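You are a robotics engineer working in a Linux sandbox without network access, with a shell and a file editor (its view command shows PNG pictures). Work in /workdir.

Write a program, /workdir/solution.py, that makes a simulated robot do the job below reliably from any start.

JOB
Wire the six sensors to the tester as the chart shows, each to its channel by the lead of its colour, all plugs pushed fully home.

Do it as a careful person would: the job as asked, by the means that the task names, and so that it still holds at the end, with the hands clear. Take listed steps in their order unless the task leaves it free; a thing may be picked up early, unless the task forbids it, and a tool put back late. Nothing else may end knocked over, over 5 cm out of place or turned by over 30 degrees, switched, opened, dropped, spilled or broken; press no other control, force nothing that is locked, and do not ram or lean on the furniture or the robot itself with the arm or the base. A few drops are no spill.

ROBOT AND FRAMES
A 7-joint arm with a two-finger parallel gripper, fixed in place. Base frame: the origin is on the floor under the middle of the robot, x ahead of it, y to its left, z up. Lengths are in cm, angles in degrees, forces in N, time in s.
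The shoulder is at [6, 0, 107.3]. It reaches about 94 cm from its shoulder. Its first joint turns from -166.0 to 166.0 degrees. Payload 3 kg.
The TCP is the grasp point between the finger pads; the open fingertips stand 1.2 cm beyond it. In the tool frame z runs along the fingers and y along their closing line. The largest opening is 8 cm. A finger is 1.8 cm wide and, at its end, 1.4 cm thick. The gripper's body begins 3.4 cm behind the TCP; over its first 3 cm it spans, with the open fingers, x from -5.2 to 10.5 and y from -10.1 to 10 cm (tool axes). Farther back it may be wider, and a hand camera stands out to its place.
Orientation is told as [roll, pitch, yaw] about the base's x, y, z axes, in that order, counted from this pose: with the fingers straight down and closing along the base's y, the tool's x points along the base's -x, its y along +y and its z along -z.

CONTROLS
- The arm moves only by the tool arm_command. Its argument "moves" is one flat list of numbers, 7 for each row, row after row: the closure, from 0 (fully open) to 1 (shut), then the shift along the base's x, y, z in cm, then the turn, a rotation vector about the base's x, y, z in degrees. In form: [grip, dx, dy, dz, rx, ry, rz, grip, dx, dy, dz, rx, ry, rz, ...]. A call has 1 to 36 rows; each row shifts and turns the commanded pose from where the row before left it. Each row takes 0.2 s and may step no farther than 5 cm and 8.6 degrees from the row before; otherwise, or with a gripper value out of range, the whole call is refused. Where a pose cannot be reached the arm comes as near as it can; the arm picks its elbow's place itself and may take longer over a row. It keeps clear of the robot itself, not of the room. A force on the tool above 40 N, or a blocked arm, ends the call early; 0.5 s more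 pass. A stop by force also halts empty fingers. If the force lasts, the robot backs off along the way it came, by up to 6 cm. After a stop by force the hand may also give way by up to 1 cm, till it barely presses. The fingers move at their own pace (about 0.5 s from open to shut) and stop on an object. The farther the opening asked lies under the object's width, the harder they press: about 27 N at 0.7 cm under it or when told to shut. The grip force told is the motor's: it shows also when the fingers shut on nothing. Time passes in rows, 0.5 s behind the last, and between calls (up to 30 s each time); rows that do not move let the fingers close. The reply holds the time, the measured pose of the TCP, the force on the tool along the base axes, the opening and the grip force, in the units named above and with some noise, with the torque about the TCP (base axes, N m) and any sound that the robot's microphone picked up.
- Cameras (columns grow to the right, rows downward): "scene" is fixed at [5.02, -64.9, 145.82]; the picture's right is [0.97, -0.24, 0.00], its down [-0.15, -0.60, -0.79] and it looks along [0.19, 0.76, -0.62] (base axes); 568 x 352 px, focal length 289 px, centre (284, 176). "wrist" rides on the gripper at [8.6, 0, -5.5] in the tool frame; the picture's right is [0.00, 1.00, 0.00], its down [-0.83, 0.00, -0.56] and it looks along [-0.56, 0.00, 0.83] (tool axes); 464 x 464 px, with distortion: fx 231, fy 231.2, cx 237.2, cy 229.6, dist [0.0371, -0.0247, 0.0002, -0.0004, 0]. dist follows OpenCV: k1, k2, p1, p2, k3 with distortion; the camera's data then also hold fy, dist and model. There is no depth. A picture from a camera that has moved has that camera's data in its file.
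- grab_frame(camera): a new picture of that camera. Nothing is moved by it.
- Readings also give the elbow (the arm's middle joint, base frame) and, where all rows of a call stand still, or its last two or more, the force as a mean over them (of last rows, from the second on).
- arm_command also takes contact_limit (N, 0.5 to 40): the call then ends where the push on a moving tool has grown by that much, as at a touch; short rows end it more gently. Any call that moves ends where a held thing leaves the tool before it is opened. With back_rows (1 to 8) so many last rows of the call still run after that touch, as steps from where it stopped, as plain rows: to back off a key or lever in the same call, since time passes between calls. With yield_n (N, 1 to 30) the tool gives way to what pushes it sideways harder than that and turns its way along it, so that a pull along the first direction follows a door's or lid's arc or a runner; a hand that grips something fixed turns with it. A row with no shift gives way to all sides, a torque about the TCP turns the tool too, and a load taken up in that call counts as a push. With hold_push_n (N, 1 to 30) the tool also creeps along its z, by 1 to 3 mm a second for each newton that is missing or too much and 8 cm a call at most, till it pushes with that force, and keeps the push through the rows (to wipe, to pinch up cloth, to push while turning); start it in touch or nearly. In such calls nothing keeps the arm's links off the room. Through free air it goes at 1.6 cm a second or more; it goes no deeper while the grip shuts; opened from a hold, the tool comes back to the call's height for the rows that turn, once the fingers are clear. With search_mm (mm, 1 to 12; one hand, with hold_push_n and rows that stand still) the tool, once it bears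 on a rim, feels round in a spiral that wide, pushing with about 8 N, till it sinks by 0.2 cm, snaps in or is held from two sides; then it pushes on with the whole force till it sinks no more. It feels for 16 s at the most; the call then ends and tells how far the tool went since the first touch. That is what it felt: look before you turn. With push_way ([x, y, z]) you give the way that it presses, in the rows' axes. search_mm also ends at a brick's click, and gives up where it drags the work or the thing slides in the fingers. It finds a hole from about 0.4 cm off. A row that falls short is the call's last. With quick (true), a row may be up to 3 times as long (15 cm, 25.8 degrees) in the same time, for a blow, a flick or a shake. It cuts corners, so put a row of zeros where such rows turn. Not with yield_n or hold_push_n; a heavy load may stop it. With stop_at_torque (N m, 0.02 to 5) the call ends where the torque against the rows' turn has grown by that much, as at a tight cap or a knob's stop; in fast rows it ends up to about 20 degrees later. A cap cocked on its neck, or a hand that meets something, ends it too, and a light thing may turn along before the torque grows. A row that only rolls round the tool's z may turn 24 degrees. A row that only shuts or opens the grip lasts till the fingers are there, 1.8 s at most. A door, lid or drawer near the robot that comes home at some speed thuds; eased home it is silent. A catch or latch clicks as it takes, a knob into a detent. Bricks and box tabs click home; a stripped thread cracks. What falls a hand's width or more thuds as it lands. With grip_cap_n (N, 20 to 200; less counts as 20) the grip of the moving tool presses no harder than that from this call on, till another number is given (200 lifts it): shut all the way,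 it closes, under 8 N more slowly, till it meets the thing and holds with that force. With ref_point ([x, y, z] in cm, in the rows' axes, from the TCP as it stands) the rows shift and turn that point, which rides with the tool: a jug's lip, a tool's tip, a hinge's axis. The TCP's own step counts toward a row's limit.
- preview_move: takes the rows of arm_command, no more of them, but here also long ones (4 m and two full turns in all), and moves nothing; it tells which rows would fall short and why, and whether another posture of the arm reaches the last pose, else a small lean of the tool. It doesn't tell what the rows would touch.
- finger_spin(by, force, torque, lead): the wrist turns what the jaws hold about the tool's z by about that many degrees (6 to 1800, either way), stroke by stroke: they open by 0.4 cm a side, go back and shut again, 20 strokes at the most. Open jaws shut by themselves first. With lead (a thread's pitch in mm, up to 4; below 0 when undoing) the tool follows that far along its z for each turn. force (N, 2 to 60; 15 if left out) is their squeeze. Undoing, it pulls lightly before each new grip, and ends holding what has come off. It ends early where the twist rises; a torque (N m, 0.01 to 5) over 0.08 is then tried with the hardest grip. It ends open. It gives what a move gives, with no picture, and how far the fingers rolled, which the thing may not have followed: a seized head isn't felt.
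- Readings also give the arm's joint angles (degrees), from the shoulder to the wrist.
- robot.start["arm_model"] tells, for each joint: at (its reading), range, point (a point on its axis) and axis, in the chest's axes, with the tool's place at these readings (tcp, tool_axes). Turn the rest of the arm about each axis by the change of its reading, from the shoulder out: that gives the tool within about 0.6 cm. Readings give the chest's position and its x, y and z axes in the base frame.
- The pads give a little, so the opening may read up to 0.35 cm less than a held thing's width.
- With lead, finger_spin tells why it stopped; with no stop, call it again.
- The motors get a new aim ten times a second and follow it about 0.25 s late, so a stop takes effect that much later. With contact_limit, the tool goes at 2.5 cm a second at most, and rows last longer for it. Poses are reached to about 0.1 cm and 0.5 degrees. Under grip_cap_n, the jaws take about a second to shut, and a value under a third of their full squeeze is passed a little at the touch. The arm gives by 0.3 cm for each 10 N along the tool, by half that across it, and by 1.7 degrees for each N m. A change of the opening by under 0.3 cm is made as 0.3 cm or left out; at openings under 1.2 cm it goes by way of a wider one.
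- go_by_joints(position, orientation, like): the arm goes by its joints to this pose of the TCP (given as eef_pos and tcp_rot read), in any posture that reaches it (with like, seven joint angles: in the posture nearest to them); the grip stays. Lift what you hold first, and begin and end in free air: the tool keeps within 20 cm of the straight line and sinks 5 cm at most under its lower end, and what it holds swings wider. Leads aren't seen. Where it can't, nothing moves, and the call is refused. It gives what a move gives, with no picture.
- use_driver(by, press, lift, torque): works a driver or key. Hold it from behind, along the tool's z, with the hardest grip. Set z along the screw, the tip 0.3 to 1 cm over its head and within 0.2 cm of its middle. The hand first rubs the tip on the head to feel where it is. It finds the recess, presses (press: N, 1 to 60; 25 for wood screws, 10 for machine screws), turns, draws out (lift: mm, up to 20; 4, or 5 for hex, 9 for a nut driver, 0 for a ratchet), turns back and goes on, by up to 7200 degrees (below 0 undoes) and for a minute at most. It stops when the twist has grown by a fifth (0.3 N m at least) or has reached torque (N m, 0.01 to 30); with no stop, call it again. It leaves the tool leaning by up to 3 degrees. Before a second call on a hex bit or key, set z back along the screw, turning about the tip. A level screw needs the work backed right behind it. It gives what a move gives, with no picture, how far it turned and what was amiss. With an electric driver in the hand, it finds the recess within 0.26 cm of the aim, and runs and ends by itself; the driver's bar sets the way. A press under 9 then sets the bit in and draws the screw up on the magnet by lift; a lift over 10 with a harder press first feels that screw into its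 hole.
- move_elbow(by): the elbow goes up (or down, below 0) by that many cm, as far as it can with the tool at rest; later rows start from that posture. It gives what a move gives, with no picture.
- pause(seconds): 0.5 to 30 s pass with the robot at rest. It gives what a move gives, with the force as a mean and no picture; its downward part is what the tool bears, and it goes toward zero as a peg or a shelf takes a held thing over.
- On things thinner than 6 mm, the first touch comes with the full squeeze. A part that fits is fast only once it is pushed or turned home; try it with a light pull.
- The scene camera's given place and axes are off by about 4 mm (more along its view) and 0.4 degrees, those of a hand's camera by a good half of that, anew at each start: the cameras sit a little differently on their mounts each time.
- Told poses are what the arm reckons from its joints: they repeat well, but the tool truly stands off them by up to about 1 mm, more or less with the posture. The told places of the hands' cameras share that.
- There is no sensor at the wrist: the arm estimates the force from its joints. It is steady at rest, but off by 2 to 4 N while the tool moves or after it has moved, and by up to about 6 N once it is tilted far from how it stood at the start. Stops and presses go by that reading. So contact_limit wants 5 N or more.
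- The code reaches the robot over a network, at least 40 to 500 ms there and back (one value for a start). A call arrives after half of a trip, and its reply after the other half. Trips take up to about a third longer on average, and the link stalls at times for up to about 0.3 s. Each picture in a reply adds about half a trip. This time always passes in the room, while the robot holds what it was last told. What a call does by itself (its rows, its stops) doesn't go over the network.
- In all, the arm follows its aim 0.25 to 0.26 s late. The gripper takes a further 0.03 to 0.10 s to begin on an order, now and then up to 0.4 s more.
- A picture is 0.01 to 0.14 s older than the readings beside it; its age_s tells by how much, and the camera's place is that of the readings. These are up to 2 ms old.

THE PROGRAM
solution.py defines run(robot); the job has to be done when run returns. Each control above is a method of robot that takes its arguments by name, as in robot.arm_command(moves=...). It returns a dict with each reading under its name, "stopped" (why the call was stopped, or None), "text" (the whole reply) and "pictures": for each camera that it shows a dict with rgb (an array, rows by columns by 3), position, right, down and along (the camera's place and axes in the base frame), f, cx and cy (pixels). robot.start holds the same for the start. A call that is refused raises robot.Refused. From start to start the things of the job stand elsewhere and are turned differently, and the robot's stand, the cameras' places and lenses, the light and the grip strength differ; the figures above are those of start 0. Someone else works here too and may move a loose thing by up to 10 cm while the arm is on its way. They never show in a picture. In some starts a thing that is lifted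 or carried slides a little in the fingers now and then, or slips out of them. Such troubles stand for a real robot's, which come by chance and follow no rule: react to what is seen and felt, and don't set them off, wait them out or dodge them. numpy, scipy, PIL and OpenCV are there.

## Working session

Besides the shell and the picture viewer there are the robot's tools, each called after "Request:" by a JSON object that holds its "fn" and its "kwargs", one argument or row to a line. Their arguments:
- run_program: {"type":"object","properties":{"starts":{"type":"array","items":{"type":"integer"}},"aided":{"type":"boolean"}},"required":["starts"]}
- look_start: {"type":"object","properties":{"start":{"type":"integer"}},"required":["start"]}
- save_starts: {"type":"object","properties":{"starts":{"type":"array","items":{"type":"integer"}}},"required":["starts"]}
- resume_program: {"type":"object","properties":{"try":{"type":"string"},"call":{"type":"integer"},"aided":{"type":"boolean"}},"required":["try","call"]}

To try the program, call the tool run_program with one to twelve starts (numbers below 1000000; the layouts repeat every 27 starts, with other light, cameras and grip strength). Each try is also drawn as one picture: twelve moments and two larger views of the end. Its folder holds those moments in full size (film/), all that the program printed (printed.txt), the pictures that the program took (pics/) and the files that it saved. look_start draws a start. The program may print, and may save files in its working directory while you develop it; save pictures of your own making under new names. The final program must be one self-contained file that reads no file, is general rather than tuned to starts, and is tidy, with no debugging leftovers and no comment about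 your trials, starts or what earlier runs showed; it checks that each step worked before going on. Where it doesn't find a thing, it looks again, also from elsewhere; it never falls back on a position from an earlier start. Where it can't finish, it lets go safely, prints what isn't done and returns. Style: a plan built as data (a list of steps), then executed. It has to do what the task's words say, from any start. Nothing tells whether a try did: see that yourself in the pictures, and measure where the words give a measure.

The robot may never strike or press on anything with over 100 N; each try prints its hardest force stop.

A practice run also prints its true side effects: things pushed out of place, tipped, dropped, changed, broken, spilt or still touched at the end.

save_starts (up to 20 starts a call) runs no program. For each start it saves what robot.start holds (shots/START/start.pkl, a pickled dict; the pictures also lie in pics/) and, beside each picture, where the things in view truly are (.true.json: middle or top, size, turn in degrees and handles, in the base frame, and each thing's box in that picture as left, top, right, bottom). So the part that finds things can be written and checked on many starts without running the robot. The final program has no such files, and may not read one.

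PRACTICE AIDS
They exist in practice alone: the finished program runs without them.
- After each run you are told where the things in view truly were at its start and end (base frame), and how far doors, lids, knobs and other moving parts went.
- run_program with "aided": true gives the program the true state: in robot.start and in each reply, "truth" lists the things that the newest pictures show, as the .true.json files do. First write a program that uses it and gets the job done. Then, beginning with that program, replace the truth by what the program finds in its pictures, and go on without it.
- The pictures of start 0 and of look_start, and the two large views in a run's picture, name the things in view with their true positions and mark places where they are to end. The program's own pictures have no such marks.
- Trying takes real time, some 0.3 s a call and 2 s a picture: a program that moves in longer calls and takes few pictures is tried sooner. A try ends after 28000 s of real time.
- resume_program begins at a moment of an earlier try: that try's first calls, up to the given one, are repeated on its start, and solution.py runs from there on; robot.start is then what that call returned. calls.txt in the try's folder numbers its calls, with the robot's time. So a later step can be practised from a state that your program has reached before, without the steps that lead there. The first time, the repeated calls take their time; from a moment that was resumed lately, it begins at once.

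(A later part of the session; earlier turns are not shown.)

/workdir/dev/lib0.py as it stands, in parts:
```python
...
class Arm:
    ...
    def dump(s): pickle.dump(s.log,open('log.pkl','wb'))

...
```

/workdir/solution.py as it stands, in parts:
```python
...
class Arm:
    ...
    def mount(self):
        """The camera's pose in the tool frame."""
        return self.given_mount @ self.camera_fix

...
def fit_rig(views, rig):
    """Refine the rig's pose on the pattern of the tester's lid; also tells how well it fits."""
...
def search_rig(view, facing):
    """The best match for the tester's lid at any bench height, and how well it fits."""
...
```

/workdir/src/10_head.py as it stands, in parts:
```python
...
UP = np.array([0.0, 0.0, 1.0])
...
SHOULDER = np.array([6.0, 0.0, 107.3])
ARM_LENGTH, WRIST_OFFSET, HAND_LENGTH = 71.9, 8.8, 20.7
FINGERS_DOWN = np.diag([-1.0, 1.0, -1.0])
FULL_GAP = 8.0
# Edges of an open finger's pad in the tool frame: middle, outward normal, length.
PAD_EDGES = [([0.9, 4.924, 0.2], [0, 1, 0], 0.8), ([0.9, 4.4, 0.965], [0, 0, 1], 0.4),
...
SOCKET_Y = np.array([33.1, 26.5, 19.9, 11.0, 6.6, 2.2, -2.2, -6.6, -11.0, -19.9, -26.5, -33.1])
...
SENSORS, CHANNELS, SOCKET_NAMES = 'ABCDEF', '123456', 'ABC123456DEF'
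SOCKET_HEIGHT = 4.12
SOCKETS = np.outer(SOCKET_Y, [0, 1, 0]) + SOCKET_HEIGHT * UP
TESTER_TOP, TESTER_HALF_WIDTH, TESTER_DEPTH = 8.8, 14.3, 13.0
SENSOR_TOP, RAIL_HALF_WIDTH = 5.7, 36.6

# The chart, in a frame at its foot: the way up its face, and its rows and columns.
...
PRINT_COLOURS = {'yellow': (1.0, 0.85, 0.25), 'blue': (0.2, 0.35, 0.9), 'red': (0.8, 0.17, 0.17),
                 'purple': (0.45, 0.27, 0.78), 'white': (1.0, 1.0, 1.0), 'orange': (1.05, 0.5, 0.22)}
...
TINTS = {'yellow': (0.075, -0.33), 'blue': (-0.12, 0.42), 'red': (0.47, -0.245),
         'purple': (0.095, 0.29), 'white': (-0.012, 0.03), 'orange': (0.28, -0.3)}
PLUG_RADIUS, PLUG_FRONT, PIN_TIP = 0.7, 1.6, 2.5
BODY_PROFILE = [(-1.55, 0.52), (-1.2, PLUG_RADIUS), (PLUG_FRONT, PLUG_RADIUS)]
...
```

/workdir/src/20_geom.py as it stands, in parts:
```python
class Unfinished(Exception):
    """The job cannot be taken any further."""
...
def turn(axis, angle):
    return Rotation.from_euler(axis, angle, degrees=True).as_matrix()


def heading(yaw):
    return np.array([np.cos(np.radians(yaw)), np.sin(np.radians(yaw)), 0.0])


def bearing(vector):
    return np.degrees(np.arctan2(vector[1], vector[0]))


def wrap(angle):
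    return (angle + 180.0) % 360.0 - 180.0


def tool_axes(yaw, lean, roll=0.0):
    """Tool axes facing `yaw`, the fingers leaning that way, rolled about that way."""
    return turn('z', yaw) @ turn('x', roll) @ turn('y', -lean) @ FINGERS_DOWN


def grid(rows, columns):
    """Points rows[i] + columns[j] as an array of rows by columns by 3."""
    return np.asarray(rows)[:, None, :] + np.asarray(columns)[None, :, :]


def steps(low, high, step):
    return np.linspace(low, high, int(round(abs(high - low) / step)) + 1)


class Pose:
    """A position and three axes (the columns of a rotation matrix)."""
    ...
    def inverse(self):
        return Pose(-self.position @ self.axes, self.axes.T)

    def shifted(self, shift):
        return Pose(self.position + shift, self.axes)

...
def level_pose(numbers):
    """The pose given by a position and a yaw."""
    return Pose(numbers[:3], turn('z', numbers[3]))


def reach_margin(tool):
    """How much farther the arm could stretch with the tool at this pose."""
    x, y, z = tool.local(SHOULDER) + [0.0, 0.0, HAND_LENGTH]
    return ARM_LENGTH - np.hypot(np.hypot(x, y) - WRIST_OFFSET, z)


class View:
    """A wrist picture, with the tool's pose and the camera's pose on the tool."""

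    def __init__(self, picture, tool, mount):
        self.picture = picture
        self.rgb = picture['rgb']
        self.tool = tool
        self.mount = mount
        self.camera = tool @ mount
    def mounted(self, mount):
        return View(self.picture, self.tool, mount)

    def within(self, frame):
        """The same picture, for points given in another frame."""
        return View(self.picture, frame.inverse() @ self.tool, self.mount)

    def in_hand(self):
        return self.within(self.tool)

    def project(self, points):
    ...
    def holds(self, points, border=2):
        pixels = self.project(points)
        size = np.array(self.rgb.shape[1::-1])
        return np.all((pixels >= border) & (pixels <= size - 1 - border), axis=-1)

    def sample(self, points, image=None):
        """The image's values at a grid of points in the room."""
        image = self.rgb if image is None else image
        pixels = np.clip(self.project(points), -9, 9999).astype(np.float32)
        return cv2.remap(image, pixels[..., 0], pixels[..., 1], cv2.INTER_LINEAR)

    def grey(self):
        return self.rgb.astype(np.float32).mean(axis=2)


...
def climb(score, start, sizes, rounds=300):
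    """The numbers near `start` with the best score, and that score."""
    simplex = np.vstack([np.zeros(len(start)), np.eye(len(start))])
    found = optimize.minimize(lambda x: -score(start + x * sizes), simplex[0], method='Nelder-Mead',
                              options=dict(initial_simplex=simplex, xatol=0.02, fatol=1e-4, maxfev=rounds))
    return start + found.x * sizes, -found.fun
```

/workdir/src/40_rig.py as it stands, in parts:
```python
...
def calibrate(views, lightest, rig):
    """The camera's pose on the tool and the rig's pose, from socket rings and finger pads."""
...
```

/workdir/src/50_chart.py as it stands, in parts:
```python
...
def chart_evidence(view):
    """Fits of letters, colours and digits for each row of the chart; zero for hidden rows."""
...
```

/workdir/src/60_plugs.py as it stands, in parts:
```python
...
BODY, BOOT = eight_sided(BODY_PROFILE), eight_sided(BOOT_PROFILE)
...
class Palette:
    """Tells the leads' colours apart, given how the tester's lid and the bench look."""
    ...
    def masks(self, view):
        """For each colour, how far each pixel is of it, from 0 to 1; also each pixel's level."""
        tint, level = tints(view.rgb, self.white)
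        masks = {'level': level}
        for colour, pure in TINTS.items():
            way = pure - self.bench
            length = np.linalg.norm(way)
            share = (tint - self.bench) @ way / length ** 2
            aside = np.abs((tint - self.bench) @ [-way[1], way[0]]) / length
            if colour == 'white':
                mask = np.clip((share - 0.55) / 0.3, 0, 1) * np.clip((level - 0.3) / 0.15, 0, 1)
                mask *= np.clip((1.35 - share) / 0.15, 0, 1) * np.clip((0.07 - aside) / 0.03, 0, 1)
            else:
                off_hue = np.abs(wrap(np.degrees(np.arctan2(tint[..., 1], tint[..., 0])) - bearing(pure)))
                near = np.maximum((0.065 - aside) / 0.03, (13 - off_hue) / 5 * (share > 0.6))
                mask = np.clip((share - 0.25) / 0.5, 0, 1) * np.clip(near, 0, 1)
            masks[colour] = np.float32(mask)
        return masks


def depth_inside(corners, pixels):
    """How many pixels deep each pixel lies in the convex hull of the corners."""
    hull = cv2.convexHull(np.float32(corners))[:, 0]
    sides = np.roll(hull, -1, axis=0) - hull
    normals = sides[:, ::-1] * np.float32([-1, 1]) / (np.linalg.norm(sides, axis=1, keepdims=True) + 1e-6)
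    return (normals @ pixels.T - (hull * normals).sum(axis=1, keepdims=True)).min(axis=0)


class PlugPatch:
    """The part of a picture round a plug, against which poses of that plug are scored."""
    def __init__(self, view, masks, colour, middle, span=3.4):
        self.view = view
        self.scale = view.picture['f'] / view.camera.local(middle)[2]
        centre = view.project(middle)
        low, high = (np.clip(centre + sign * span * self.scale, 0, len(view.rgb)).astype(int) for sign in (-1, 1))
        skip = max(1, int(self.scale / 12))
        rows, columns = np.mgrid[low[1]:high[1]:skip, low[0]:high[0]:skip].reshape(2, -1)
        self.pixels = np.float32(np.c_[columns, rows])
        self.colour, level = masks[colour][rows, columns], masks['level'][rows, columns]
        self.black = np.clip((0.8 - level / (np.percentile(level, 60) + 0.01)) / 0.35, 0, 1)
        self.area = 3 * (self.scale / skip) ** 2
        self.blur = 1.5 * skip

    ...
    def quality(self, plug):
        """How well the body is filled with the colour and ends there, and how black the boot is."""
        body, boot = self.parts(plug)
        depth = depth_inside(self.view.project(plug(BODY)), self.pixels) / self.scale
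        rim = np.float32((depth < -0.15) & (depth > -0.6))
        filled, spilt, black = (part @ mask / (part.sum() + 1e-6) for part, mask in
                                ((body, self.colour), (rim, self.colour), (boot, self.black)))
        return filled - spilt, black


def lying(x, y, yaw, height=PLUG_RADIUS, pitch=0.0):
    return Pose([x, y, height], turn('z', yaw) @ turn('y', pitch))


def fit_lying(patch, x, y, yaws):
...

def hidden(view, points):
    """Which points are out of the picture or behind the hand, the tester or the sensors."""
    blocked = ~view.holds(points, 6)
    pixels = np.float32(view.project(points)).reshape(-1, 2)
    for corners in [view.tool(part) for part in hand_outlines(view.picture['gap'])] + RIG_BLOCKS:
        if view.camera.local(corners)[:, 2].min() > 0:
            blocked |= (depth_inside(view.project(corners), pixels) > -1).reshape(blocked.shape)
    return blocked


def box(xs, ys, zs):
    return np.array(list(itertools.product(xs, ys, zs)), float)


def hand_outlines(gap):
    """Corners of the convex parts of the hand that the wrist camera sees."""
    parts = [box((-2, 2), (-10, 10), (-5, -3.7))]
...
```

View /workdir/v/a.png

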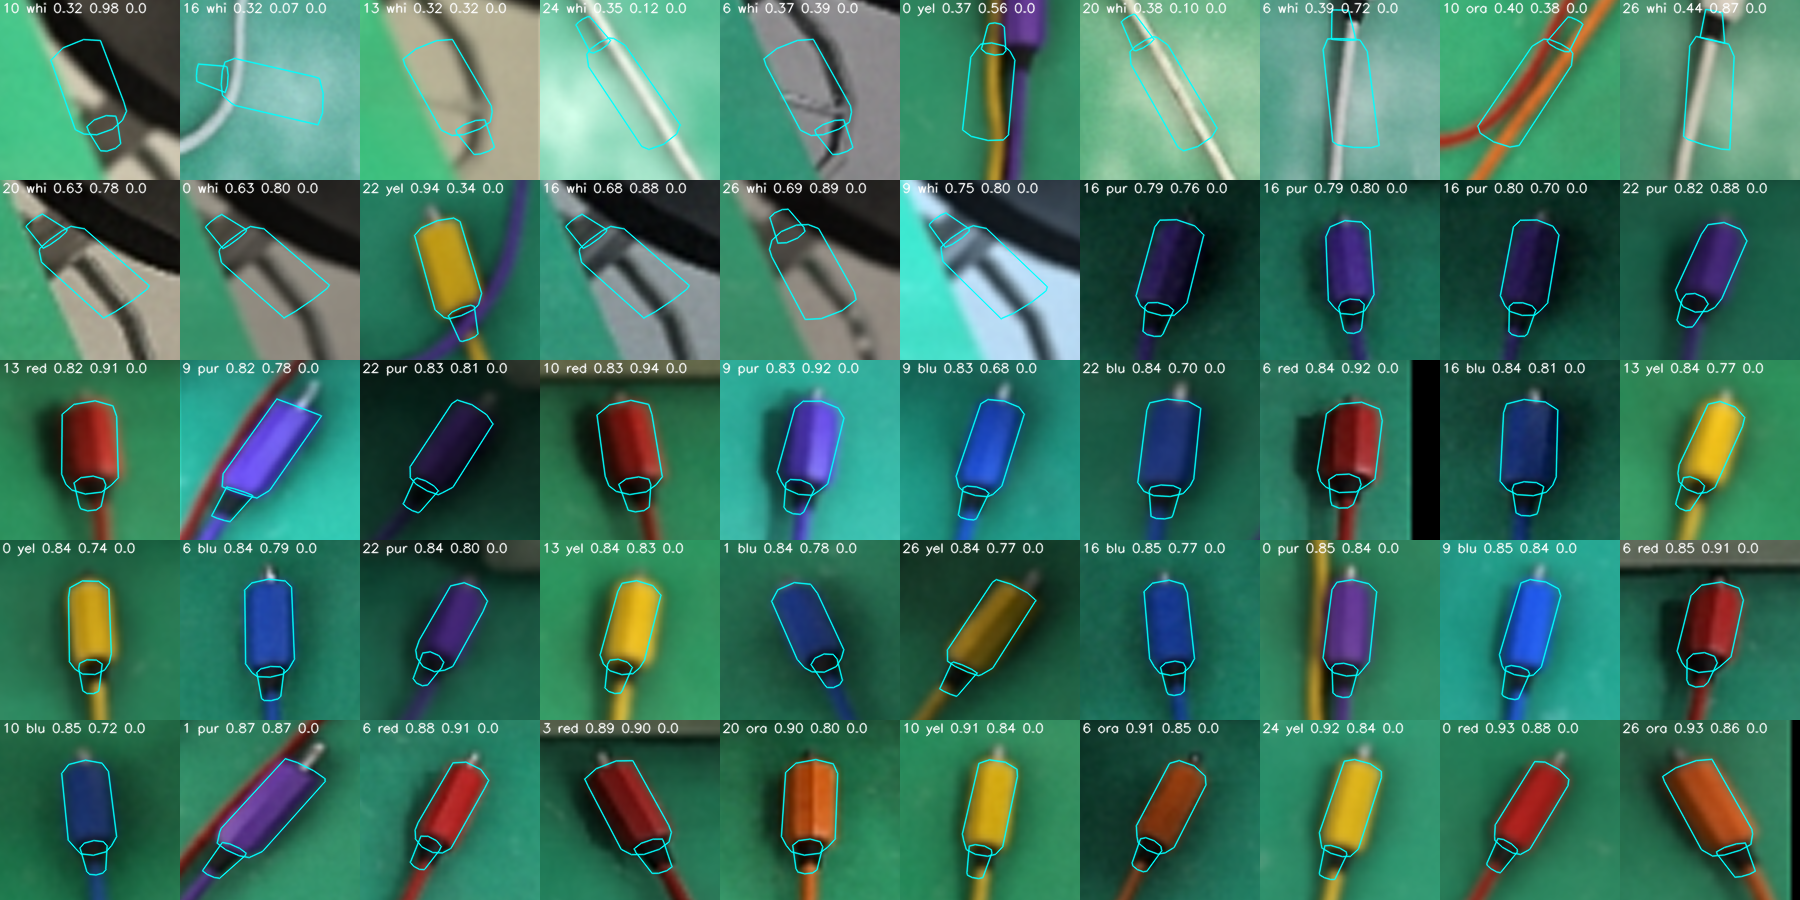

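```bash
cd /workdir && cat > src/30_arm.py <<'E'


# ---------------------------------------------------------------- the arm

class Arm:
    """Moves the tool and takes wrist pictures, with all poses in a frame of choice."""

    def __init__(self, robot):
        self.robot = robot
        self.reading = robot.start
        self.frame = level_pose(np.zeros(4))
        self.aim = self.pose
        self.gap = FULL_GAP
        self.heard = ''
        picture = robot.start['pictures']['wrist']
        axes = Rotation.from_matrix(np.array([picture['right'], picture['down'], picture['along']]).T)
        self.mount = self.pose.inverse() @ Pose(picture['position'], axes.as_matrix())

    def work_in(self, frame):
        self.aim = frame.inverse() @ self.frame @ self.aim
        self.frame = frame

    @property
    def pose(self):
        axes = Rotation.from_euler('xyz', self.reading['tcp_rot'], degrees=True).as_matrix()
        return self.frame.inverse() @ Pose(self.reading['eef_pos'], axes @ FINGERS_DOWN)

    @property
    def force(self):
        return np.array(self.reading.get('mean force', self.reading['wrist_force'])) @ self.frame.axes

    @property
    def opening(self):
        return self.reading['finger_gap']

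    @property
    def shoulder(self):
        return self.frame.local(SHOULDER)

    def reach_margin(self, tool):
        """How much farther the arm could stretch with the tool at this pose."""
        x, y, z = tool.local(self.shoulder) + [0.0, 0.0, HAND_LENGTH]
        return ARM_LENGTH - np.hypot(np.hypot(x, y) - WRIST_OFFSET, z)

    def wrist_turn(self, tool):
        """How far the hand is turned from facing away from the shoulder."""
        return wrap(bearing(tool.axes[:, 1]) - 90 - bearing(tool.position - self.shoulder))

    def look(self):
        picture = self.robot.grab_frame(camera='wrist')['pictures']['wrist']
        return View({**picture, 'gap': self.opening}, self.pose, self.mount)

    def rows(self, start, end, stride):
        shift = self.frame.axes @ (end.position - start.position)
        spin = self.frame.axes @ Rotation.from_matrix(end.axes @ start.axes.T).as_rotvec(degrees=True)
        count = int(np.ceil(max(np.linalg.norm(shift) / stride, np.linalg.norm(spin) / 8.0, 1e-6)))
        return [[1 - self.gap / FULL_GAP, *(shift / count), *(spin / count)]] * count

    def command(self, rows, **options):
        """Run rows; False if they were cut short."""
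        for first in range(0, len(rows), 36):
            moves = [float(value) for row in rows[first:first + 36] for value in row]
            self.reading = self.robot.arm_command(moves=moves, **options)
            self.heard += str(self.reading.get('heard', ''))
            if self.reading['stopped'] or 'out of reach' in self.reading['text']:
                self.aim = self.pose
                return False
        return True

    def rest(self, count):
        return self.rows(self.aim, self.aim, 1.0) * count

    def go(self, *path, stride=4.0, **options):
        """Pass through the poses and come to rest; False if the arm did not get there."""
        rows = []
        for pose in path:
            rows += self.rows(self.aim, pose, stride)
            self.aim = pose
        return self.command(rows + self.rest(2), **options)

    def grip(self, gap):
        self.gap = gap
        self.command(self.rest(3))

    def travel(self, goal, stride=4.0, **options):
        """Go up, over everything on the bench, and down to the goal."""
        start, end = (pose.shifted(max(TRAVEL_HEIGHT - pose.position[2], 0) * UP) for pose in (self.aim, goal))
        path = [start, end, goal]
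        turns = self.wrist_turn(start), self.wrist_turn(end)
        if abs(turns[0] - turns[1]) > 120:
            middle = (start.position + end.position) / 2
            path.insert(1, Pose(middle, tool_axes(bearing(middle - self.shoulder) + np.mean(turns), 10)))
        return self.go(*path, stride=stride, **options)

    def feel_home(self, force, search):
        """Press along the frame's x, feeling for a hole, until the tool sinks no more."""
        self.heard = ''
        self.command(self.rest(5), hold_push_n=force, search_mm=search, push_way=self.frame.axes[:, 0].tolist())
        self.aim = self.pose
E
python3 - <<'E'
p='/workdir/src/20_geom.py'; s=open(p).read()
i=s.index('def reach_margin'); j=s.index('class View')
s=s[:i]+s[j:]
s=s.replace('''def steps(low''','''def box(xs, ys, zs):
    """All points with these coordinates."""
    return np.array(list(itertools.product(xs, ys, zs)), float)


def steps(low''')
open(p,'w').write(s)
p='/workdir/src/60_plugs.py'; s=open(p).read()
i=s.index('def hidden(')
s=s[:i]+'''def seated(socket, short=0.0):
    """The pose of a plug in a socket, `short` of being home."""
    return Pose(SOCKETS[socket] - [PLUG_FRONT + short, 0, 0], np.eye(3))


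def hand_outlines(gap):
    """Corners of the convex parts of the hand that the wrist camera sees."""
    parts = [box((-2, 2), (-10, 10), (-5, -3.7))]
    for side in (1, -1):
        tip = box((-0.9, 0.9), side * (gap / 2 + np.array([0, 1.45])), (-0.6, 1.0))
        root = box((-1.1, 1.1), side * (gap / 2 + np.array([1.0, 3.0])), [-3.7])
        parts += [tip, np.vstack([tip[::2], root])]
    return parts


def hidden(view, points, filled):
    """Which points are out of the picture, or behind the hand, the rig or a plug in a socket."""
    blocked = ~view.holds(points, 6)
    pixels = np.float32(view.project(points)).reshape(-1, 2)
    outlines = [view.tool(part) for part in hand_outlines(view.picture['gap'])]
    outlines += [box(xs, ys, (1.0, top)) for xs, ys, top in RIG_BLOCKS]
    for corners in outlines + [seated(socket)(BODY) for socket in filled]:
        if view.camera.local(corners)[:, 2].min() > 0:
            blocked |= (depth_inside(view.project(corners), pixels) > -1).reshape(blocked.shape)
    return blocked


def loose_plugs(view, masks, colours, filled):
    """The plugs of these colours that lie on the bench in a picture, as (colour, pose)."""
    step = 0.15
    span = steps(-33, 33, step)
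    points = grid(np.outer(span, [1, 0, 0]), np.outer(span, [0, 1, 0])) + [*view.camera.position[:2], PLUG_RADIUS]
    shown = ~hidden(view, points, filled) & steeply_seen(view, points)
    found = []
    for colour in colours:
        plan = view.sample(points, masks[colour]) * shown
        core = cv2.GaussianBlur(plan, (0, 0), 0.45 / step) - 0.8 * cv2.GaussianBlur(plan, (0, 0), 2.0 / step)
        blobs, count = ndimage.label(core > 0.42)
        fits = []
        for row, column in ndimage.center_of_mass(core, blobs, range(1, count + 1)):
            middle = points[int(round(row)), int(round(column))]
            patch = PlugPatch(view, masks, colour, middle)
            plug = fit_lying(patch, *middle[:2], steps(0, 340, 20))
            filling, bench = patch.quality(plug)
            if filling > 0.55 and bench > (0.5 if colour == 'white' else 0.1):
                fits.append((filling, plug))
        for _, plug in sorted(fits, key=lambda fit: -fit[0]):
            if all(np.linalg.norm(plug.position - other.position) > 1.3 for _, other in found):
                found.append((colour, plug))
    return [(colour, plug) for colour, plug in found if hidden(view, plug(BODY), filled).mean() < 0.3]


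def steeply_seen(view, points):
    sight = points - view.camera.position
    return -sight[..., 2] > 0.4 * np.linalg.norm(sight, axis=-1)


def clutter(view, masks, plug, colour, along, across):
    """How much of a strip of the bench near a plug is taken by other plugs and cables."""
    points = plug(grid(np.outer(along, [1, 0, 0]), np.outer(across, [0, 1, 0])))
    local = np.abs(plug.local(points))
    own = (local[..., 1] < 1.0) | (plug.local(points)[..., 0] < -2.0) & (local[..., 1] < 1.5)
    return np.max([view.sample(points, masks[other]) * ~(own & (other == colour)) for other in TINTS], axis=0).mean()


def fit_held(view, masks, colour, grip):
    """The pose of a held plug in the tool frame, starting from `grip`, and how well it shows."""
    patch = PlugPatch(view.in_hand(), masks, colour, grip.position, span=2.2)

    def posed(numbers):
        return grip @ Pose([numbers[0], 0, numbers[1]], turn('y', numbers[2]))

    def score(numbers):
        return patch.score(posed(numbers)) - 0.1 * numbers[0] ** 2

    starts = [np.array([0, rise, pitch]) for rise in steps(-0.8, 0.4, 0.2) for pitch in steps(-30, 30, 6.0)]
    numbers, _ = climb(score, max(starts, key=score), np.array([0.2, 0.1, 3]))
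    return posed(numbers), patch.quality(posed(numbers))[0]


def fit_seated(view, masks, colour, socket):
    """How far short of home the plug in a socket is, or None if none of that colour shows there."""
    patch = PlugPatch(view, masks, colour, seated(socket).position)

    def posed(numbers):
        return seated(socket, numbers[0]).shifted([0, numbers[1], 0])

    numbers, _ = climb(lambda numbers: patch.score(posed(numbers)), np.zeros(2), np.array([0.3, 0.1]))
    return numbers[0] if patch.quality(posed(numbers))[0] > 0.5 and abs(numbers[1]) < 0.4 else None
'''
s=s.replace('''        """How well the body is filled with the colour and ends there, and how black the boot is."""
        body, boot = self.parts(plug)
        depth = depth_inside(self.view.project(plug(BODY)), self.pixels) / self.scale
        rim = np.float32((depth < -0.15) & (depth > -0.6))
        filled, spilt, black = (part @ mask / (part.sum() + 1e-6) for part, mask in
                                ((body, self.colour), (rim, self.colour), (boot, self.black)))
        return filled - spilt, black
''','''        """How well the colour fills the body and ends there, and how much bench shows round it."""
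        depth = depth_inside(self.view.project(plug(BODY)), self.pixels) / self.scale
        rim, around = (depth < -0.15) & (depth > -0.6), (depth < -0.3) & (depth > -1.2)
        inside, spilt, bench = (mask @ part / (part.sum() + 1e-6) for mask, part in (
            (self.colour, self.parts(plug)[0]), (self.colour, rim), (self.bench, around)))
        return inside - spilt, bench
''')
s=s.replace('''        self.colour, level = masks[colour][rows, columns], masks['level'][rows, columns]
''','''        self.colour, self.bench, level = (masks[name][rows, columns] for name in (colour, 'bench', 'level'))
''')
s=s.replace("masks = {'level': level}","masks = {'level': level, 'bench': np.float32(tint @ self.bench > 0.3 * self.bench @ self.bench)}")
s=s.replace("For each colour, how far","For each colour and the bench, how far")
open(p,'w').write(s)
p='/workdir/src/10_head.py'; s=open(p).read()
s=s.replace("SENSOR_TOP, RAIL_HALF_WIDTH = 5.7, 36.6\n","""# Their outlines: range in x, range in y, height.
RIG_BLOCKS = [((0, TESTER_DEPTH), (-TESTER_HALF_WIDTH, TESTER_HALF_WIDTH), TESTER_TOP),
              ((0, 8), (16.4, 36.6), 5.7), ((0, 8), (-36.6, -16.4), 5.7)]
TRAVEL_HEIGHT = 11.0
""")
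s=s.replace("FULL_GAP = 8.0\n","FULL_GAP, WORK_GAP = 8.0, 2.8\n")
open(p,'w').write(s)
E
cat > src/70_grasps.py <<'E'


# ---------------------------------------------------------------- room for the hand

def hand_points(gap):
    """Points on the hand's underside and its fingers, in the tool frame."""
    parts = [box(steps(-5.2, 3.4, 1.0), steps(-10.1, 10.1, 1.0), [-3.4]), box((10.5, 7), (-4.5, 0, 4.5), [-4.3])]
    for side in (1, -1):
        parts += [box((-0.9, 0, 0.9), side * (gap / 2 + np.array([0, 0.7, width])), [z])
                  for z, width in ((1.2, 1.4), (-0.6, 1.5), (-2.0, 2.3), (-3.4, 3.0))]
    return np.vstack(parts)


HAND = hand_points(WORK_GAP)


def clearance(tool, filled):
    """The least distance of the hand from the bench, the rig and the plugs in the filled sockets."""
    points = tool(HAND)
    blocks = RIG_BLOCKS + [((-4.2, 0), SOCKET_Y[socket] + np.array([-0.7, 0.7]), SOCKET_HEIGHT + 0.7)
                           for socket in filled]
    least = points[HAND[:, 2] < 0, 2].min()
    for xs, ys, top in blocks:
        outside = np.maximum([xs[0], ys[0], -np.inf] - points, points - [xs[1], ys[1], top])
        least = min(least, (np.linalg.norm(np.maximum(outside, 0), axis=1) + np.minimum(outside.max(axis=1), 0)).min())
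    return least


class Grasp:
    """A way to take a plug: where along it, and how the hand is turned, leant and rolled."""

    def __init__(self, along, twist, lean, roll=0.0):
        self.along, self.twist, self.lean, self.roll = along, twist, lean, roll
        self.by_boot = along < BODY_PROFILE[0][0]
        self.fit_to_insert = not self.by_boot and abs(twist) <= 30 and lean >= 20 and roll == 0

    def tool(self, plug):
        axes = tool_axes(plug.yaw + self.twist, self.lean, self.roll)
        lowest = (box((-0.9, 0.9), (-2.2, 2.2), [1.2]) @ axes.T)[:, 2].min()
        return Pose([*plug([self.along, 0, 0])[:2], (0.15 if self.by_boot else TIP_HEIGHT) - lowest], axes)

    def held(self, plug):
        """The plug's pose in the tool frame, once the fingers have turned it into line."""
        tool = self.tool(plug)
        yaw = plug.yaw + (180 if abs(self.twist) > 90 else 0)
        yaw = plug.yaw + wrap(plug.yaw + self.twist - yaw)
        return tool.inverse() @ lying(*(tool.position - self.along * heading(yaw))[:2], yaw)

    @property
    def awkwardness(self):
        return (abs(self.along + 0.3) / 2 + (wrap(2 * self.twist) / 50) ** 2 + abs(self.lean - 20) / 20
                + abs(self.roll) / 10 + 2 * (abs(self.twist) > 90) + 4 * (not self.fit_to_insert))


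TIP_HEIGHT = 0.35
GRASPS = sorted([Grasp(along, twist, lean) for along in (-0.3, -0.8, 0.1) for twist in steps(-30, 30, 7.5)
                 for lean in (20, 25)]
                + [Grasp(along, way + twist, lean, roll) for along in (0.8, -0.3, -2.7) for way in (0, 180)
                   for twist in steps(-45, 45, 15.0) for lean in (-15, 0, 12, 25) for roll in (-12, 0, 12)],
                key=lambda grasp: grasp.awkwardness)
E
cat > src/80_job.py <<'E'


# ---------------------------------------------------------------- the job

class Job:
    """What is known of the bench, and the steps that wire it."""

    def __init__(self, robot):
        self.arm = Arm(robot)
        self.views = []
        self.palette = None
        self.wiring = {}
        self.filled = {}
        self.loose = []
        self.held = None

    # Finding the rig and reading the chart.

    def look_from(self, x, y, z, yaw, lean):
        tool = Pose([x, y, z], tool_axes(yaw, lean))
        while self.arm.reach_margin(tool) < 0.5:
            tool = tool.shifted(-heading(bearing(tool.position - self.arm.shoulder)))
        self.arm.travel(tool)
        return self.arm.look()

    def find_rig(self):
        first = bearing(self.arm.pose.position - SHOULDER)
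        for facing, distance, rise in itertools.product(first + np.array([-10, -45, 25, -80, 60]), (38, 46), [5]):
            self.arm.go(Pose(SHOULDER + distance * heading(facing) + rise * UP, tool_axes(facing, 12)))
            self.views.append(self.arm.look())
            rig, fit = search_rig(self.views[-1], facing)
            if fit > 0.82:
                self.arm.work_in(rig)
                return
        raise Unfinished('the tester was not found')

    def measure_rig(self):
        stands = [(-12, -4, 15, 30, 0), (-9, -23, 11, 0, 20), (-9, 0, 11, 0, 20), (-12, 4, 15, -30, 0),
                  (-10, 23, 11, 0, 20)]
        for shift in (0, -2, 2):
            lid_view = self.look_from(-16 + shift, 0, 28, 0, 15)
            views = [lid_view] + [self.look_from(x + shift, y + shift, *rest) for x, y, *rest in stands]
            self.views += views
            rig, _ = fit_rig([lid_view], level_pose(np.zeros(4)))
            found = calibrate(views, np.max([view.grey() for view in self.views], axis=0), rig)
            if found:
                self.arm.mount, rig = found
                self.arm.work_in(self.arm.frame @ rig)
                self.palette = Palette(lid_view.mounted(self.arm.mount).within(rig))
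                return
        raise Unfinished('the sockets could not be measured')

    def read_chart(self):
        evidence = 0
        for stand in [(-4, 0, 33, 0, 30), (0, 0, 38, 0, 22), (-2, 8, 36, 0, 27), (-2, -8, 36, 0, 27),
                      (-10, 0, 40, 0, 25)]:
            evidence = evidence + chart_evidence(self.look_from(*stand))
            orders, leads = zip(*map(match_rows, evidence))
            if min(leads) > 0.13:
                self.wiring = {list(PRINT_COLOURS)[colour]: sorted([SOCKET_NAMES.index(SENSORS[letter]),
                                                                    SOCKET_NAMES.index(CHANNELS[digit])])
                               for letter, colour, digit in zip(*orders)}
                return
        raise Unfinished('the chart could not be read')

    # Keeping track of the loose plugs.

    def open_sockets(self, colour):
        return [socket for socket in self.wiring[colour] if socket not in self.filled]

    def plugs(self, colour):
        """The loose plugs of a colour, from left to right."""
        return sorted((plug for other, plug in self.loose if other == colour), key=lambda plug: -plug.position[1])

    def note_plugs(self, view):
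        """Bring the list of loose plugs up to date with a picture; returns its masks."""
        masks = self.palette.masks(view)
        colours = [colour for colour in self.wiring if self.open_sockets(colour)]
        found = loose_plugs(view, masks, colours, self.filled)
        kept = [(colour, plug) for colour, plug in self.loose
                if (hidden(view, plug(BODY), self.filled).mean() >= 0.3 or not steeply_seen(view, plug.position))
                and all(np.linalg.norm(plug.position - other.position) > 1.5 for _, other in found)]
        self.loose = []
        for colour, plug in found + kept:
            if len(self.plugs(colour)) < len(self.open_sockets(colour)):
                self.loose.append((colour, plug))
        return masks

    def look_down_on(self, point):
        """A picture of a place, from as straight above as the arm can reach."""
        yaw = bearing(point - self.arm.shoulder)
        for back, lean in ((2, -5), (5, 5), (9, 15), (14, 20), (20, 25)):
            axes = tool_axes(0.0 if back < 5 else yaw, lean)
            place = point - back * heading(yaw) - axes @ self.arm.mount.position
            tool = Pose([*place[:2], TRAVEL_HEIGHT + 1], axes)
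            if self.arm.reach_margin(tool) > 0.7:
                break
        self.arm.travel(tool)
        view = self.arm.look()
        return view, self.note_plugs(view)

    def survey(self, colours=None):
        """Look over the bench until all loose plugs of these colours are found."""
        self.arm.grip(WORK_GAP)
        stands = [(-15, 27, 24, 0, -5), (-12, 0, 24, 0, -10), (-12, -27, 24, 0, -10), (-6, -14, 17, 0, -5),
                  (-6, 14, 17, 0, -5), (-22, 42, 20, 20, 5), (-16, -44, 20, 0, -5), (-22, 0, 14, 0, 15)]
        for stand in stands:
            self.note_plugs(self.look_from(*stand))
            if all(len(self.plugs(colour)) == len(self.open_sockets(colour)) for colour in colours or self.wiring):
                return

    # Taking a plug and laying it down.

    def has_room(self, tool, least=0.35):
        return (self.arm.reach_margin(tool) > 0.5 and abs(self.arm.wrist_turn(tool)) < 150
                and clearance(tool, self.filled) > least)

    def choose_grasp(self, colour, plug, view, masks, failed):
        """The grasp with room for the hand that is least awkward and least hindered by cables."""
        others = [other(box((-1.2, 0, 1.2), [0], [0]))[:, :2] for _, other in self.loose if other is not plug]
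        hindrance = {}
        for along in {grasp.along for grasp in GRASPS}:
            under = along + steps(-0.9, 1.3, 0.1)
            hindrance[along] = (60 * clutter(view, masks, plug, colour, under, steps(-0.4, 0.4, 0.1))
                                + 5 * clutter(view, masks, plug, colour, under, steps(-2.8, 2.8, 0.1))
                                + 6 * sum(abs(along - other) < 1 for other in failed))
        best, least = None, np.inf
        for grasp in GRASPS:
            cost, tool = grasp.awkwardness + hindrance[grasp.along], grasp.tool(plug)
            if cost < least and self.has_room(tool):
                tips = tool(HAND[HAND[:, 2] > 0])[:, None, :2]
                cost += 8 * any(np.linalg.norm(tips - other, axis=-1).min() < 0.8 for other in others)
                if cost < least:
                    best, least = grasp, cost
        return best

    def nearest(self, colour, place, within):
        plugs = [plug for plug in self.plugs(colour) if np.linalg.norm(plug.position - place.position) < within]
        return min(plugs, key=lambda plug: np.linalg.norm(plug.position - place.position), default=None)

    def take(self, colour, plug, grasp):
        """Close the fingers on a plug; False, with the hand open, if they did not get just that."""
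        self.arm.travel(grasp.tool(plug).shifted(7 * UP))
        self.note_plugs(self.arm.look())
        again = self.nearest(colour, plug, 1.0)
        if again and abs(wrap(again.yaw - plug.yaw)) < 12 and self.has_room(grasp.tool(again), 0.1):
            tool = grasp.tool(again)
            self.arm.go(tool.shifted(2.5 * UP), stride=2.0)
            if self.arm.go(tool, stride=0.5, contact_limit=9):
                self.arm.grip(0.0)
                low, high = (0.15, 1.3) if grasp.by_boot else (1.1, 1.48)
                if low < self.arm.opening < high:
                    self.held = grasp.held(again)
                    self.loose = [entry for entry in self.loose if entry[1] is not again]
                    return True
                self.arm.grip(WORK_GAP)
        return False

    def free_place(self, colour, near, view, masks):
        """A pose on the bare bench near `near` at which the held plug can be laid down."""
        best, least = None, np.inf
        for x, y, yaw in itertools.product(steps(-8, -22, 2.0), near.position[1] + steps(-10, 10, 2.0),
                                           (0, -20, 20, -45, 45, -90, 90)):
            plug = lying(x, y, yaw)
            way = np.linalg.norm(plug.position - near.position)
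            cost = abs(way - 7) / 4 + abs(yaw) / 15 + abs(wrap(yaw - near.yaw)) / 60
            if cost < least and self.has_room(plug @ self.held.inverse()) and self.has_room(GRASPS[0].tool(plug), 1):
                cost += 3 * hidden(view, plug.position[None], self.filled)[0]
                cost += 3 * (self.arm.reach_margin(GRASPS[0].tool(plug)) < 2)
                room = plug(grid(np.outer(steps(-3, 3, 0.2), [1, 0, 0]), np.outer(steps(-3, 3, 0.2), [0, 1, 0])))
                cost += 25 * (1 - view.sample(room, masks['bench']).mean())
                if cost < least:
                    best, least = plug, cost
        return best or lying(-12, near.position[1], near.yaw)

    def lay_down(self, colour, plug):
        tool = plug @ self.held.inverse()
        self.arm.go(Pose(self.arm.aim.position, self.arm.aim.axes).shifted(max(4 - self.arm.aim.position[2], 0) * UP))
        self.arm.travel(tool.shifted(2.5 * UP), stride=2.0)
        self.arm.go(tool.shifted(0.1 * UP), stride=0.5, contact_limit=7)
        self.let_go()
        self.loose.append((colour, plug))

    def let_go(self):
        self.arm.grip(WORK_GAP)
        self.held = None
        self.arm.go(self.arm.aim.shifted(3 * UP), stride=1.0)

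    # Putting a plug into its socket.

    def check_hold(self, colour):
        """Measure how the plug sits between the fingers; False if it has gone or sits badly."""
        if self.arm.opening < 1.0:
            return False
        view = self.arm.look()
        fit_held(view, self.palette.masks(view), colour, self.held)
        return True

    def before_socket(self, socket, short):
        """The tool's pose with the held plug `short` of home, rolled as far as reach demands."""
        def tool(roll, short):
            return seated(socket, short) @ Pose(np.zeros(3), turn('x', roll)) @ self.held.inverse()

        def worth(roll):
            room = clearance(tool(roll, 0), self.filled)
            return min(self.arm.reach_margin(tool(roll, -0.8)), 1.5) + 3 * min(room, 0.3) - abs(roll) / 100

        return tool(max(steps(-20, 20, 5.0), key=worth), short)

    def insert(self, colour, socket):
        """Carry the held plug to a socket and push it home; False if it did not go in."""
        self.arm.go(self.arm.aim.shifted(4 * UP), stride=1.0)
        if not self.check_hold(colour):
            return False
        self.arm.travel(self.before_socket(socket, 3.0).shifted(4 * UP), stride=2.0)
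        for _ in range(3):
            if not self.check_hold(colour):
                return False
            self.arm.go(self.before_socket(socket, 2.0), self.before_socket(socket, 1.3), stride=1.0, contact_limit=12)
            if not self.check_hold(colour):
                return False
            self.arm.feel_home(28, 5)
            short = seated(socket).position[0] - (self.arm.pose @ self.held).position[0]
            if 'snap' in self.arm.heard or short < 0.3:
                self.arm.go(self.arm.aim)
                self.let_go()
                self.filled[socket] = colour
                return True
            self.arm.go(self.arm.aim.shifted([-1.5, 0, 0]), stride=0.5)
        return False

    def is_home(self, socket):
        view, masks = self.look_down_on(SOCKETS[socket] - [4, 0, 0])
        short = fit_seated(view, masks, self.filled[socket], socket)
        return short is not None and short < 0.3

    def next_plug(self, colour):
        """The plug to take and its socket, so that the lead's ends do not cross."""
        plugs, sockets = self.plugs(colour), self.open_sockets(colour)
        if len(plugs) < len(sockets):
            return plugs[0], min(sockets, key=lambda socket: abs(SOCKET_Y[socket] - plugs[0].position[1]))
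        leftward = np.mean(SOCKET_Y[sockets]) > np.mean([plug.position[1] for plug in plugs])
        return (plugs[0], sockets[0]) if leftward else (plugs[-1], sockets[-1])

    def connect(self, colour):
        """Put both plugs of a lead into their sockets."""
        failed = []
        for _ in range(8):
            if not self.open_sockets(colour):
                return
            if not self.plugs(colour):
                self.survey([colour])
            if not self.plugs(colour):
                return
            view, masks = self.look_down_on(self.next_plug(colour)[0].position)
            if not self.plugs(colour):
                continue
            plug, socket = self.next_plug(colour)
            if np.linalg.norm(plug.position[:2] - view.camera.position[:2]) > 8:
                view, masks = self.look_down_on(plug.position)
                plug = self.nearest(colour, plug, 3)
            grasp = plug and self.choose_grasp(colour, plug, view, masks, failed)
            if not grasp:
                continue
            if not self.take(colour, plug, grasp):
                failed.append(grasp.along)
            elif grasp.fit_to_insert and self.insert(colour, socket):
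                failed = []
                self.is_home(socket)
            elif self.arm.opening > 0.1:
                failed = []
                self.lay_down(colour, self.free_place(colour, plug, view, masks))
            else:
                self.let_go()

    def order(self):
        return sorted(self.wiring, key=lambda colour: -max([plug.position[0] for plug in self.plugs(colour)],
                                                           default=-99))
E
cat > src/90_run.py <<'E'


def run(robot):
    job = Job(robot)
    try:
        for step in (job.find_rig, job.measure_rig, job.read_chart, job.survey):
            step()
        for colour in job.order():
            job.connect(colour)
        job.look_from(-16, 0, 28, 0, 0)
    except Unfinished as trouble:
        print('Not done:', trouble)
    print('open', [SOCKET_NAMES[s] for s in range(12) if s not in job.filled])
E
cat > dev/t_log.py <<'E'


import pickle, time, traceback
_LOG=[]; _V=[]; _S={'depth':0,'call':0,'t':0,'truth':None,'stack':[]}
def _f(a):
    if isinstance(a,Pose):
        if a.axes[2,2]<-0.5: return f'T({a.position[0]:.2f},{a.position[1]:.2f},{a.position[2]:.2f} y{wrap(bearing(a.axes[:,1])-90):.0f} l{np.degrees(np.arcsin(-a.axes[2,0])):.0f} r{np.degrees(np.arcsin(a.axes[2,1])):.0f})'
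        return f'P({a.position[0]:.2f},{a.position[1]:.2f},{a.position[2]:.2f} y{a.yaw:.0f} p{-np.degrees(np.arcsin(a.axes[2,0])):.0f})'
    if isinstance(a,Grasp): return f'G({a.along},tw{a.twist:.0f},l{a.lean},r{a.roll:.0f})'
    if isinstance(a,(View,dict,Job,Arm)): return ''
    if isinstance(a,(float,np.floating)): return f'{a:.2f}'
    if isinstance(a,np.ndarray): return str(a.round(1).tolist()) if a.size<7 else ''
    if isinstance(a,(list,tuple)): return '['+','.join(map(_f,a))+']'
    return str(a)
def _log(s):
    with open('o.txt','a') as f: f.write(f"{_S['call']:4d} {_S['t']:6.1f} "+' '*_S['depth']+s+'\n')
def _wrap(fn,name,enter):
    def g(*a,**k):
        args=','.join(x for x in map(_f,a) if x)
        if enter: _log(f'{name}({args})')
        _S['depth']+=1; _S['stack'].append(name)
        try: r=fn(*a,**k)
        finally: _S['depth']-=1; _S['stack'].pop()
        if not enter: _log(f'{name}({args}) -> {_f(r)}')
        elif r is not None: _log(f'{name} -> {_f(r)}')
        return r
    return g
for _n in 'connect take insert lay_down survey press_home free_plug check_all pull_out'.split():
    if hasattr(Job,_n): setattr(Job,_n,_wrap(getattr(Job,_n),_n,True))
for _n in 'choose_grasp free_place order is_home shortfall'.split():
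    if hasattr(Job,_n): setattr(Job,_n,_wrap(getattr(Job,_n),_n,False))
for _n in 'fit_held fit_seated'.split(): globals()[_n]=_wrap(globals()[_n],_n,False)
_look=Arm.look
def _look2(self):
    v=_look(self); j=_S.get('job')
    _V.append(dict(call=_S['call'],tag='/'.join(_S['stack']),pic={k:x for k,x in v.picture.items() if k!='rgb'},jpg=cv2.imencode('.png',v.rgb)[1],tool=(v.tool.position,v.tool.axes),mount=(v.mount.position,v.mount.axes),frame=(self.frame.position,self.frame.axes),truth=_S['truth'],
      held=j.held and (j.held.position,j.held.axes),filled=dict(j.filled),colour=_S.get('colour'),pal=j.palette and (j.palette.white,j.palette.bench)))
    return v
Arm.look=_look2
_con=Job.connect
def _con2(self,colour,*a): _S['colour']=colour; return _con(self,colour,*a)
Job.connect=_con2
_init=Job.__init__
def _init2(self,robot): _init(self,robot); _S['job']=self
Job.__init__=_init2
class _R:
    def __init__(s,r): s.r=r; s.start=r.start; s.Refused=r.Refused
    def __getattr__(s,n):
        def g(**k):
            r=getattr(s.r,n)(**k); _S['call']+=1; _S['t']=r.get('clock',_S['t'])
            if n=='grab_frame': _S['truth']=r.get('truth')
            elif n!='preview_move':
                a=_S['job'].arm; old=a.reading; a.reading=r
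                if r['stopped'] or r.get('heard') or 'out of reach' in r['text'] or (a.gap==0 and old['finger_gap']>2) or 'hold_push_n' in k or np.linalg.norm(a.force)>7:
                    _log(f"* {_f(a.pose)} F{_f(a.force)} gap {r['finger_gap']:.2f} g{r['gripper_force']:.0f} {r.get('heard','')} {str(r['stopped'] or '')[:70]} {r.get('the tool went since the first touch','')}"+(' OOR' if 'out of reach' in r['text'] else ''))
                a.reading=old
            return r
        return g
_run=run
def run(robot):
    try: _run(_R(robot))
    except Exception: _log(traceback.format_exc()); raise
    finally:
        _log('end'); pickle.dump(_V,open('V.pkl','wb'))
E
cat > dev/mk <<'E'
#!/bin/sh
cd /workdir; cat src/[1-9]*.py dev/t_log.py "$@" > solution.py; python3 -c "import solution" && rm -rf __pycache__
E
chmod +x dev/mk; dev/mk
```

```text
(no output)
```

Request:
{"fn": "run_program", "kwargs": {
  "starts": [3,13],
  "aided": true
}}

```text
start 3: the program ran to its end; ended at 622 s after 363 calls; force stops 0; side effects: none; picture: runs/008_start3/film.png
truly, at the start (base frame, cm): yellow lead middle [18.1, 52.3, 74.3]; blue lead middle [13.3, 65.5, 74.3]; red lead middle [46.8, 37.6, 74.3]; red plug middle [57.4, 44.1, 74.7], turned -42.0 degrees; purple lead middle [35.2, 49.4, 74.3]; white lead middle [59.4, 11.6, 74.3]; white plug middle [65.3, 22.6, 74.7], turned -45.0 degrees; white plug middle [70.3, 17.7, 74.7], turned -45.0 degrees; orange lead middle [53.6, 20.6, 74.3]; orange plug middle [58.9, 31.9, 74.7], turned -41.0 degrees; orange plug middle [64.1, 27.3, 74.7], turned -41.0 degrees
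truly, at the end (base frame, cm): yellow lead middle [26.2, 61.8, 76.3]; yellow plug middle [25.7, 76.9, 78.4], turned -45.0 degrees; yellow plug middle [41.7, 61.5, 78.2], turned -45.0 degrees; blue lead middle [34.5, 59.7, 78.8]; blue plug middle [30.6, 72.0, 78.4], turned -38.0 degrees; blue plug middle [47.8, 55.3, 78.3], turned -48.0 degrees; red lead middle [36.4, 51.9, 76.4]; red plug middle [35.4, 67.8, 78.2], turned -45.0 degrees; red plug middle [51.0, 52.2, 78.2], turned -45.0 degrees; purple lead middle [47.8, 40.1, 75.0]; purple plug middle [39.8, 57.0, 74.7], turned 19.0 degrees; purple plug middle [63.5, 39.7, 78.2], turned -45.0 degrees; white lead middle [54.6, 32.5, 76.2]; white plug middle [57.2, 46.0, 78.2], turned -45.0 degrees; white plug middle [68.2, 35.0, 78.2], turned -45.0 degrees; orange lead middle [56.6, 32.8, 76.1]
open ['2']

start 13: the program ran to its end; ended at 719 s after 369 calls; force stops 4, the hardest at 60 N; side effects: none; picture: runs/008_start13/film.png
truly, at the start (base frame, cm): yellow lead middle [25.2, 60.1, 74.3]; yellow plug middle [33.9, 68.9, 74.7], turned -61.0 degrees; yellow plug middle [37.3, 62.8, 74.7], turned -61.0 degrees; blue lead middle [18.3, 57.6, 74.4]; blue plug middle [24.8, 68.4, 74.7], turned -46.0 degrees; blue plug middle [29.3, 63.1, 74.7], turned -49.0 degrees; red lead middle [45.4, 42.9, 74.3]; red plug middle [54.3, 51.7, 74.7], turned -62.0 degrees; red plug middle [57.6, 45.5, 74.7], turned -62.0 degrees; purple lead middle [34.4, 46.2, 74.3]; purple plug middle [41.0, 56.8, 74.7], turned -48.0 degrees; purple plug middle [45.6, 51.5, 74.7], turned -48.0 degrees; white lead middle [61.7, 26.0, 74.3]; white plug middle [72.6, 31.8, 74.7], turned -77.0 degrees; white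 plug middle [74.1, 24.9, 74.7], turned -77.0 degrees; orange lead middle [52.0, 25.1, 74.4]
truly, at the end (base frame, cm): yellow lead middle [28.2, 66.1, 75.3]; yellow plug middle [29.6, 80.7, 78.2], turned -45.0 degrees; yellow plug middle [44.2, 64.0, 74.7], turned -69.0 degrees; blue lead middle [35.5, 60.3, 76.1]; blue plug middle [34.3, 76.0, 78.2], turned -45.0 degrees; blue plug middle [51.4, 58.8, 78.2], turned -45.0 degrees; red lead middle [38.4, 51.3, 74.8]; red plug middle [40.2, 69.7, 74.7], turned -57.0 degrees; red plug middle [44.9, 47.3, 74.7], turned -90.0 degrees; purple lead middle [35.0, 43.6, 74.6]; purple plug middle [40.7, 56.2, 74.7], turned -34.0 degrees; purple plug middle [45.8, 47.9, 76.1], turned -43.0 degrees; white lead middle [59.1, 36.2, 76.0]; white plug middle [60.8, 49.4, 78.1], turned -44.0 degrees; white plug middle [71.8, 38.5, 78.2], turned -45.0 degrees; orange lead middle [60.2, 36.2, 76.6]
open ['2', 'D']
```

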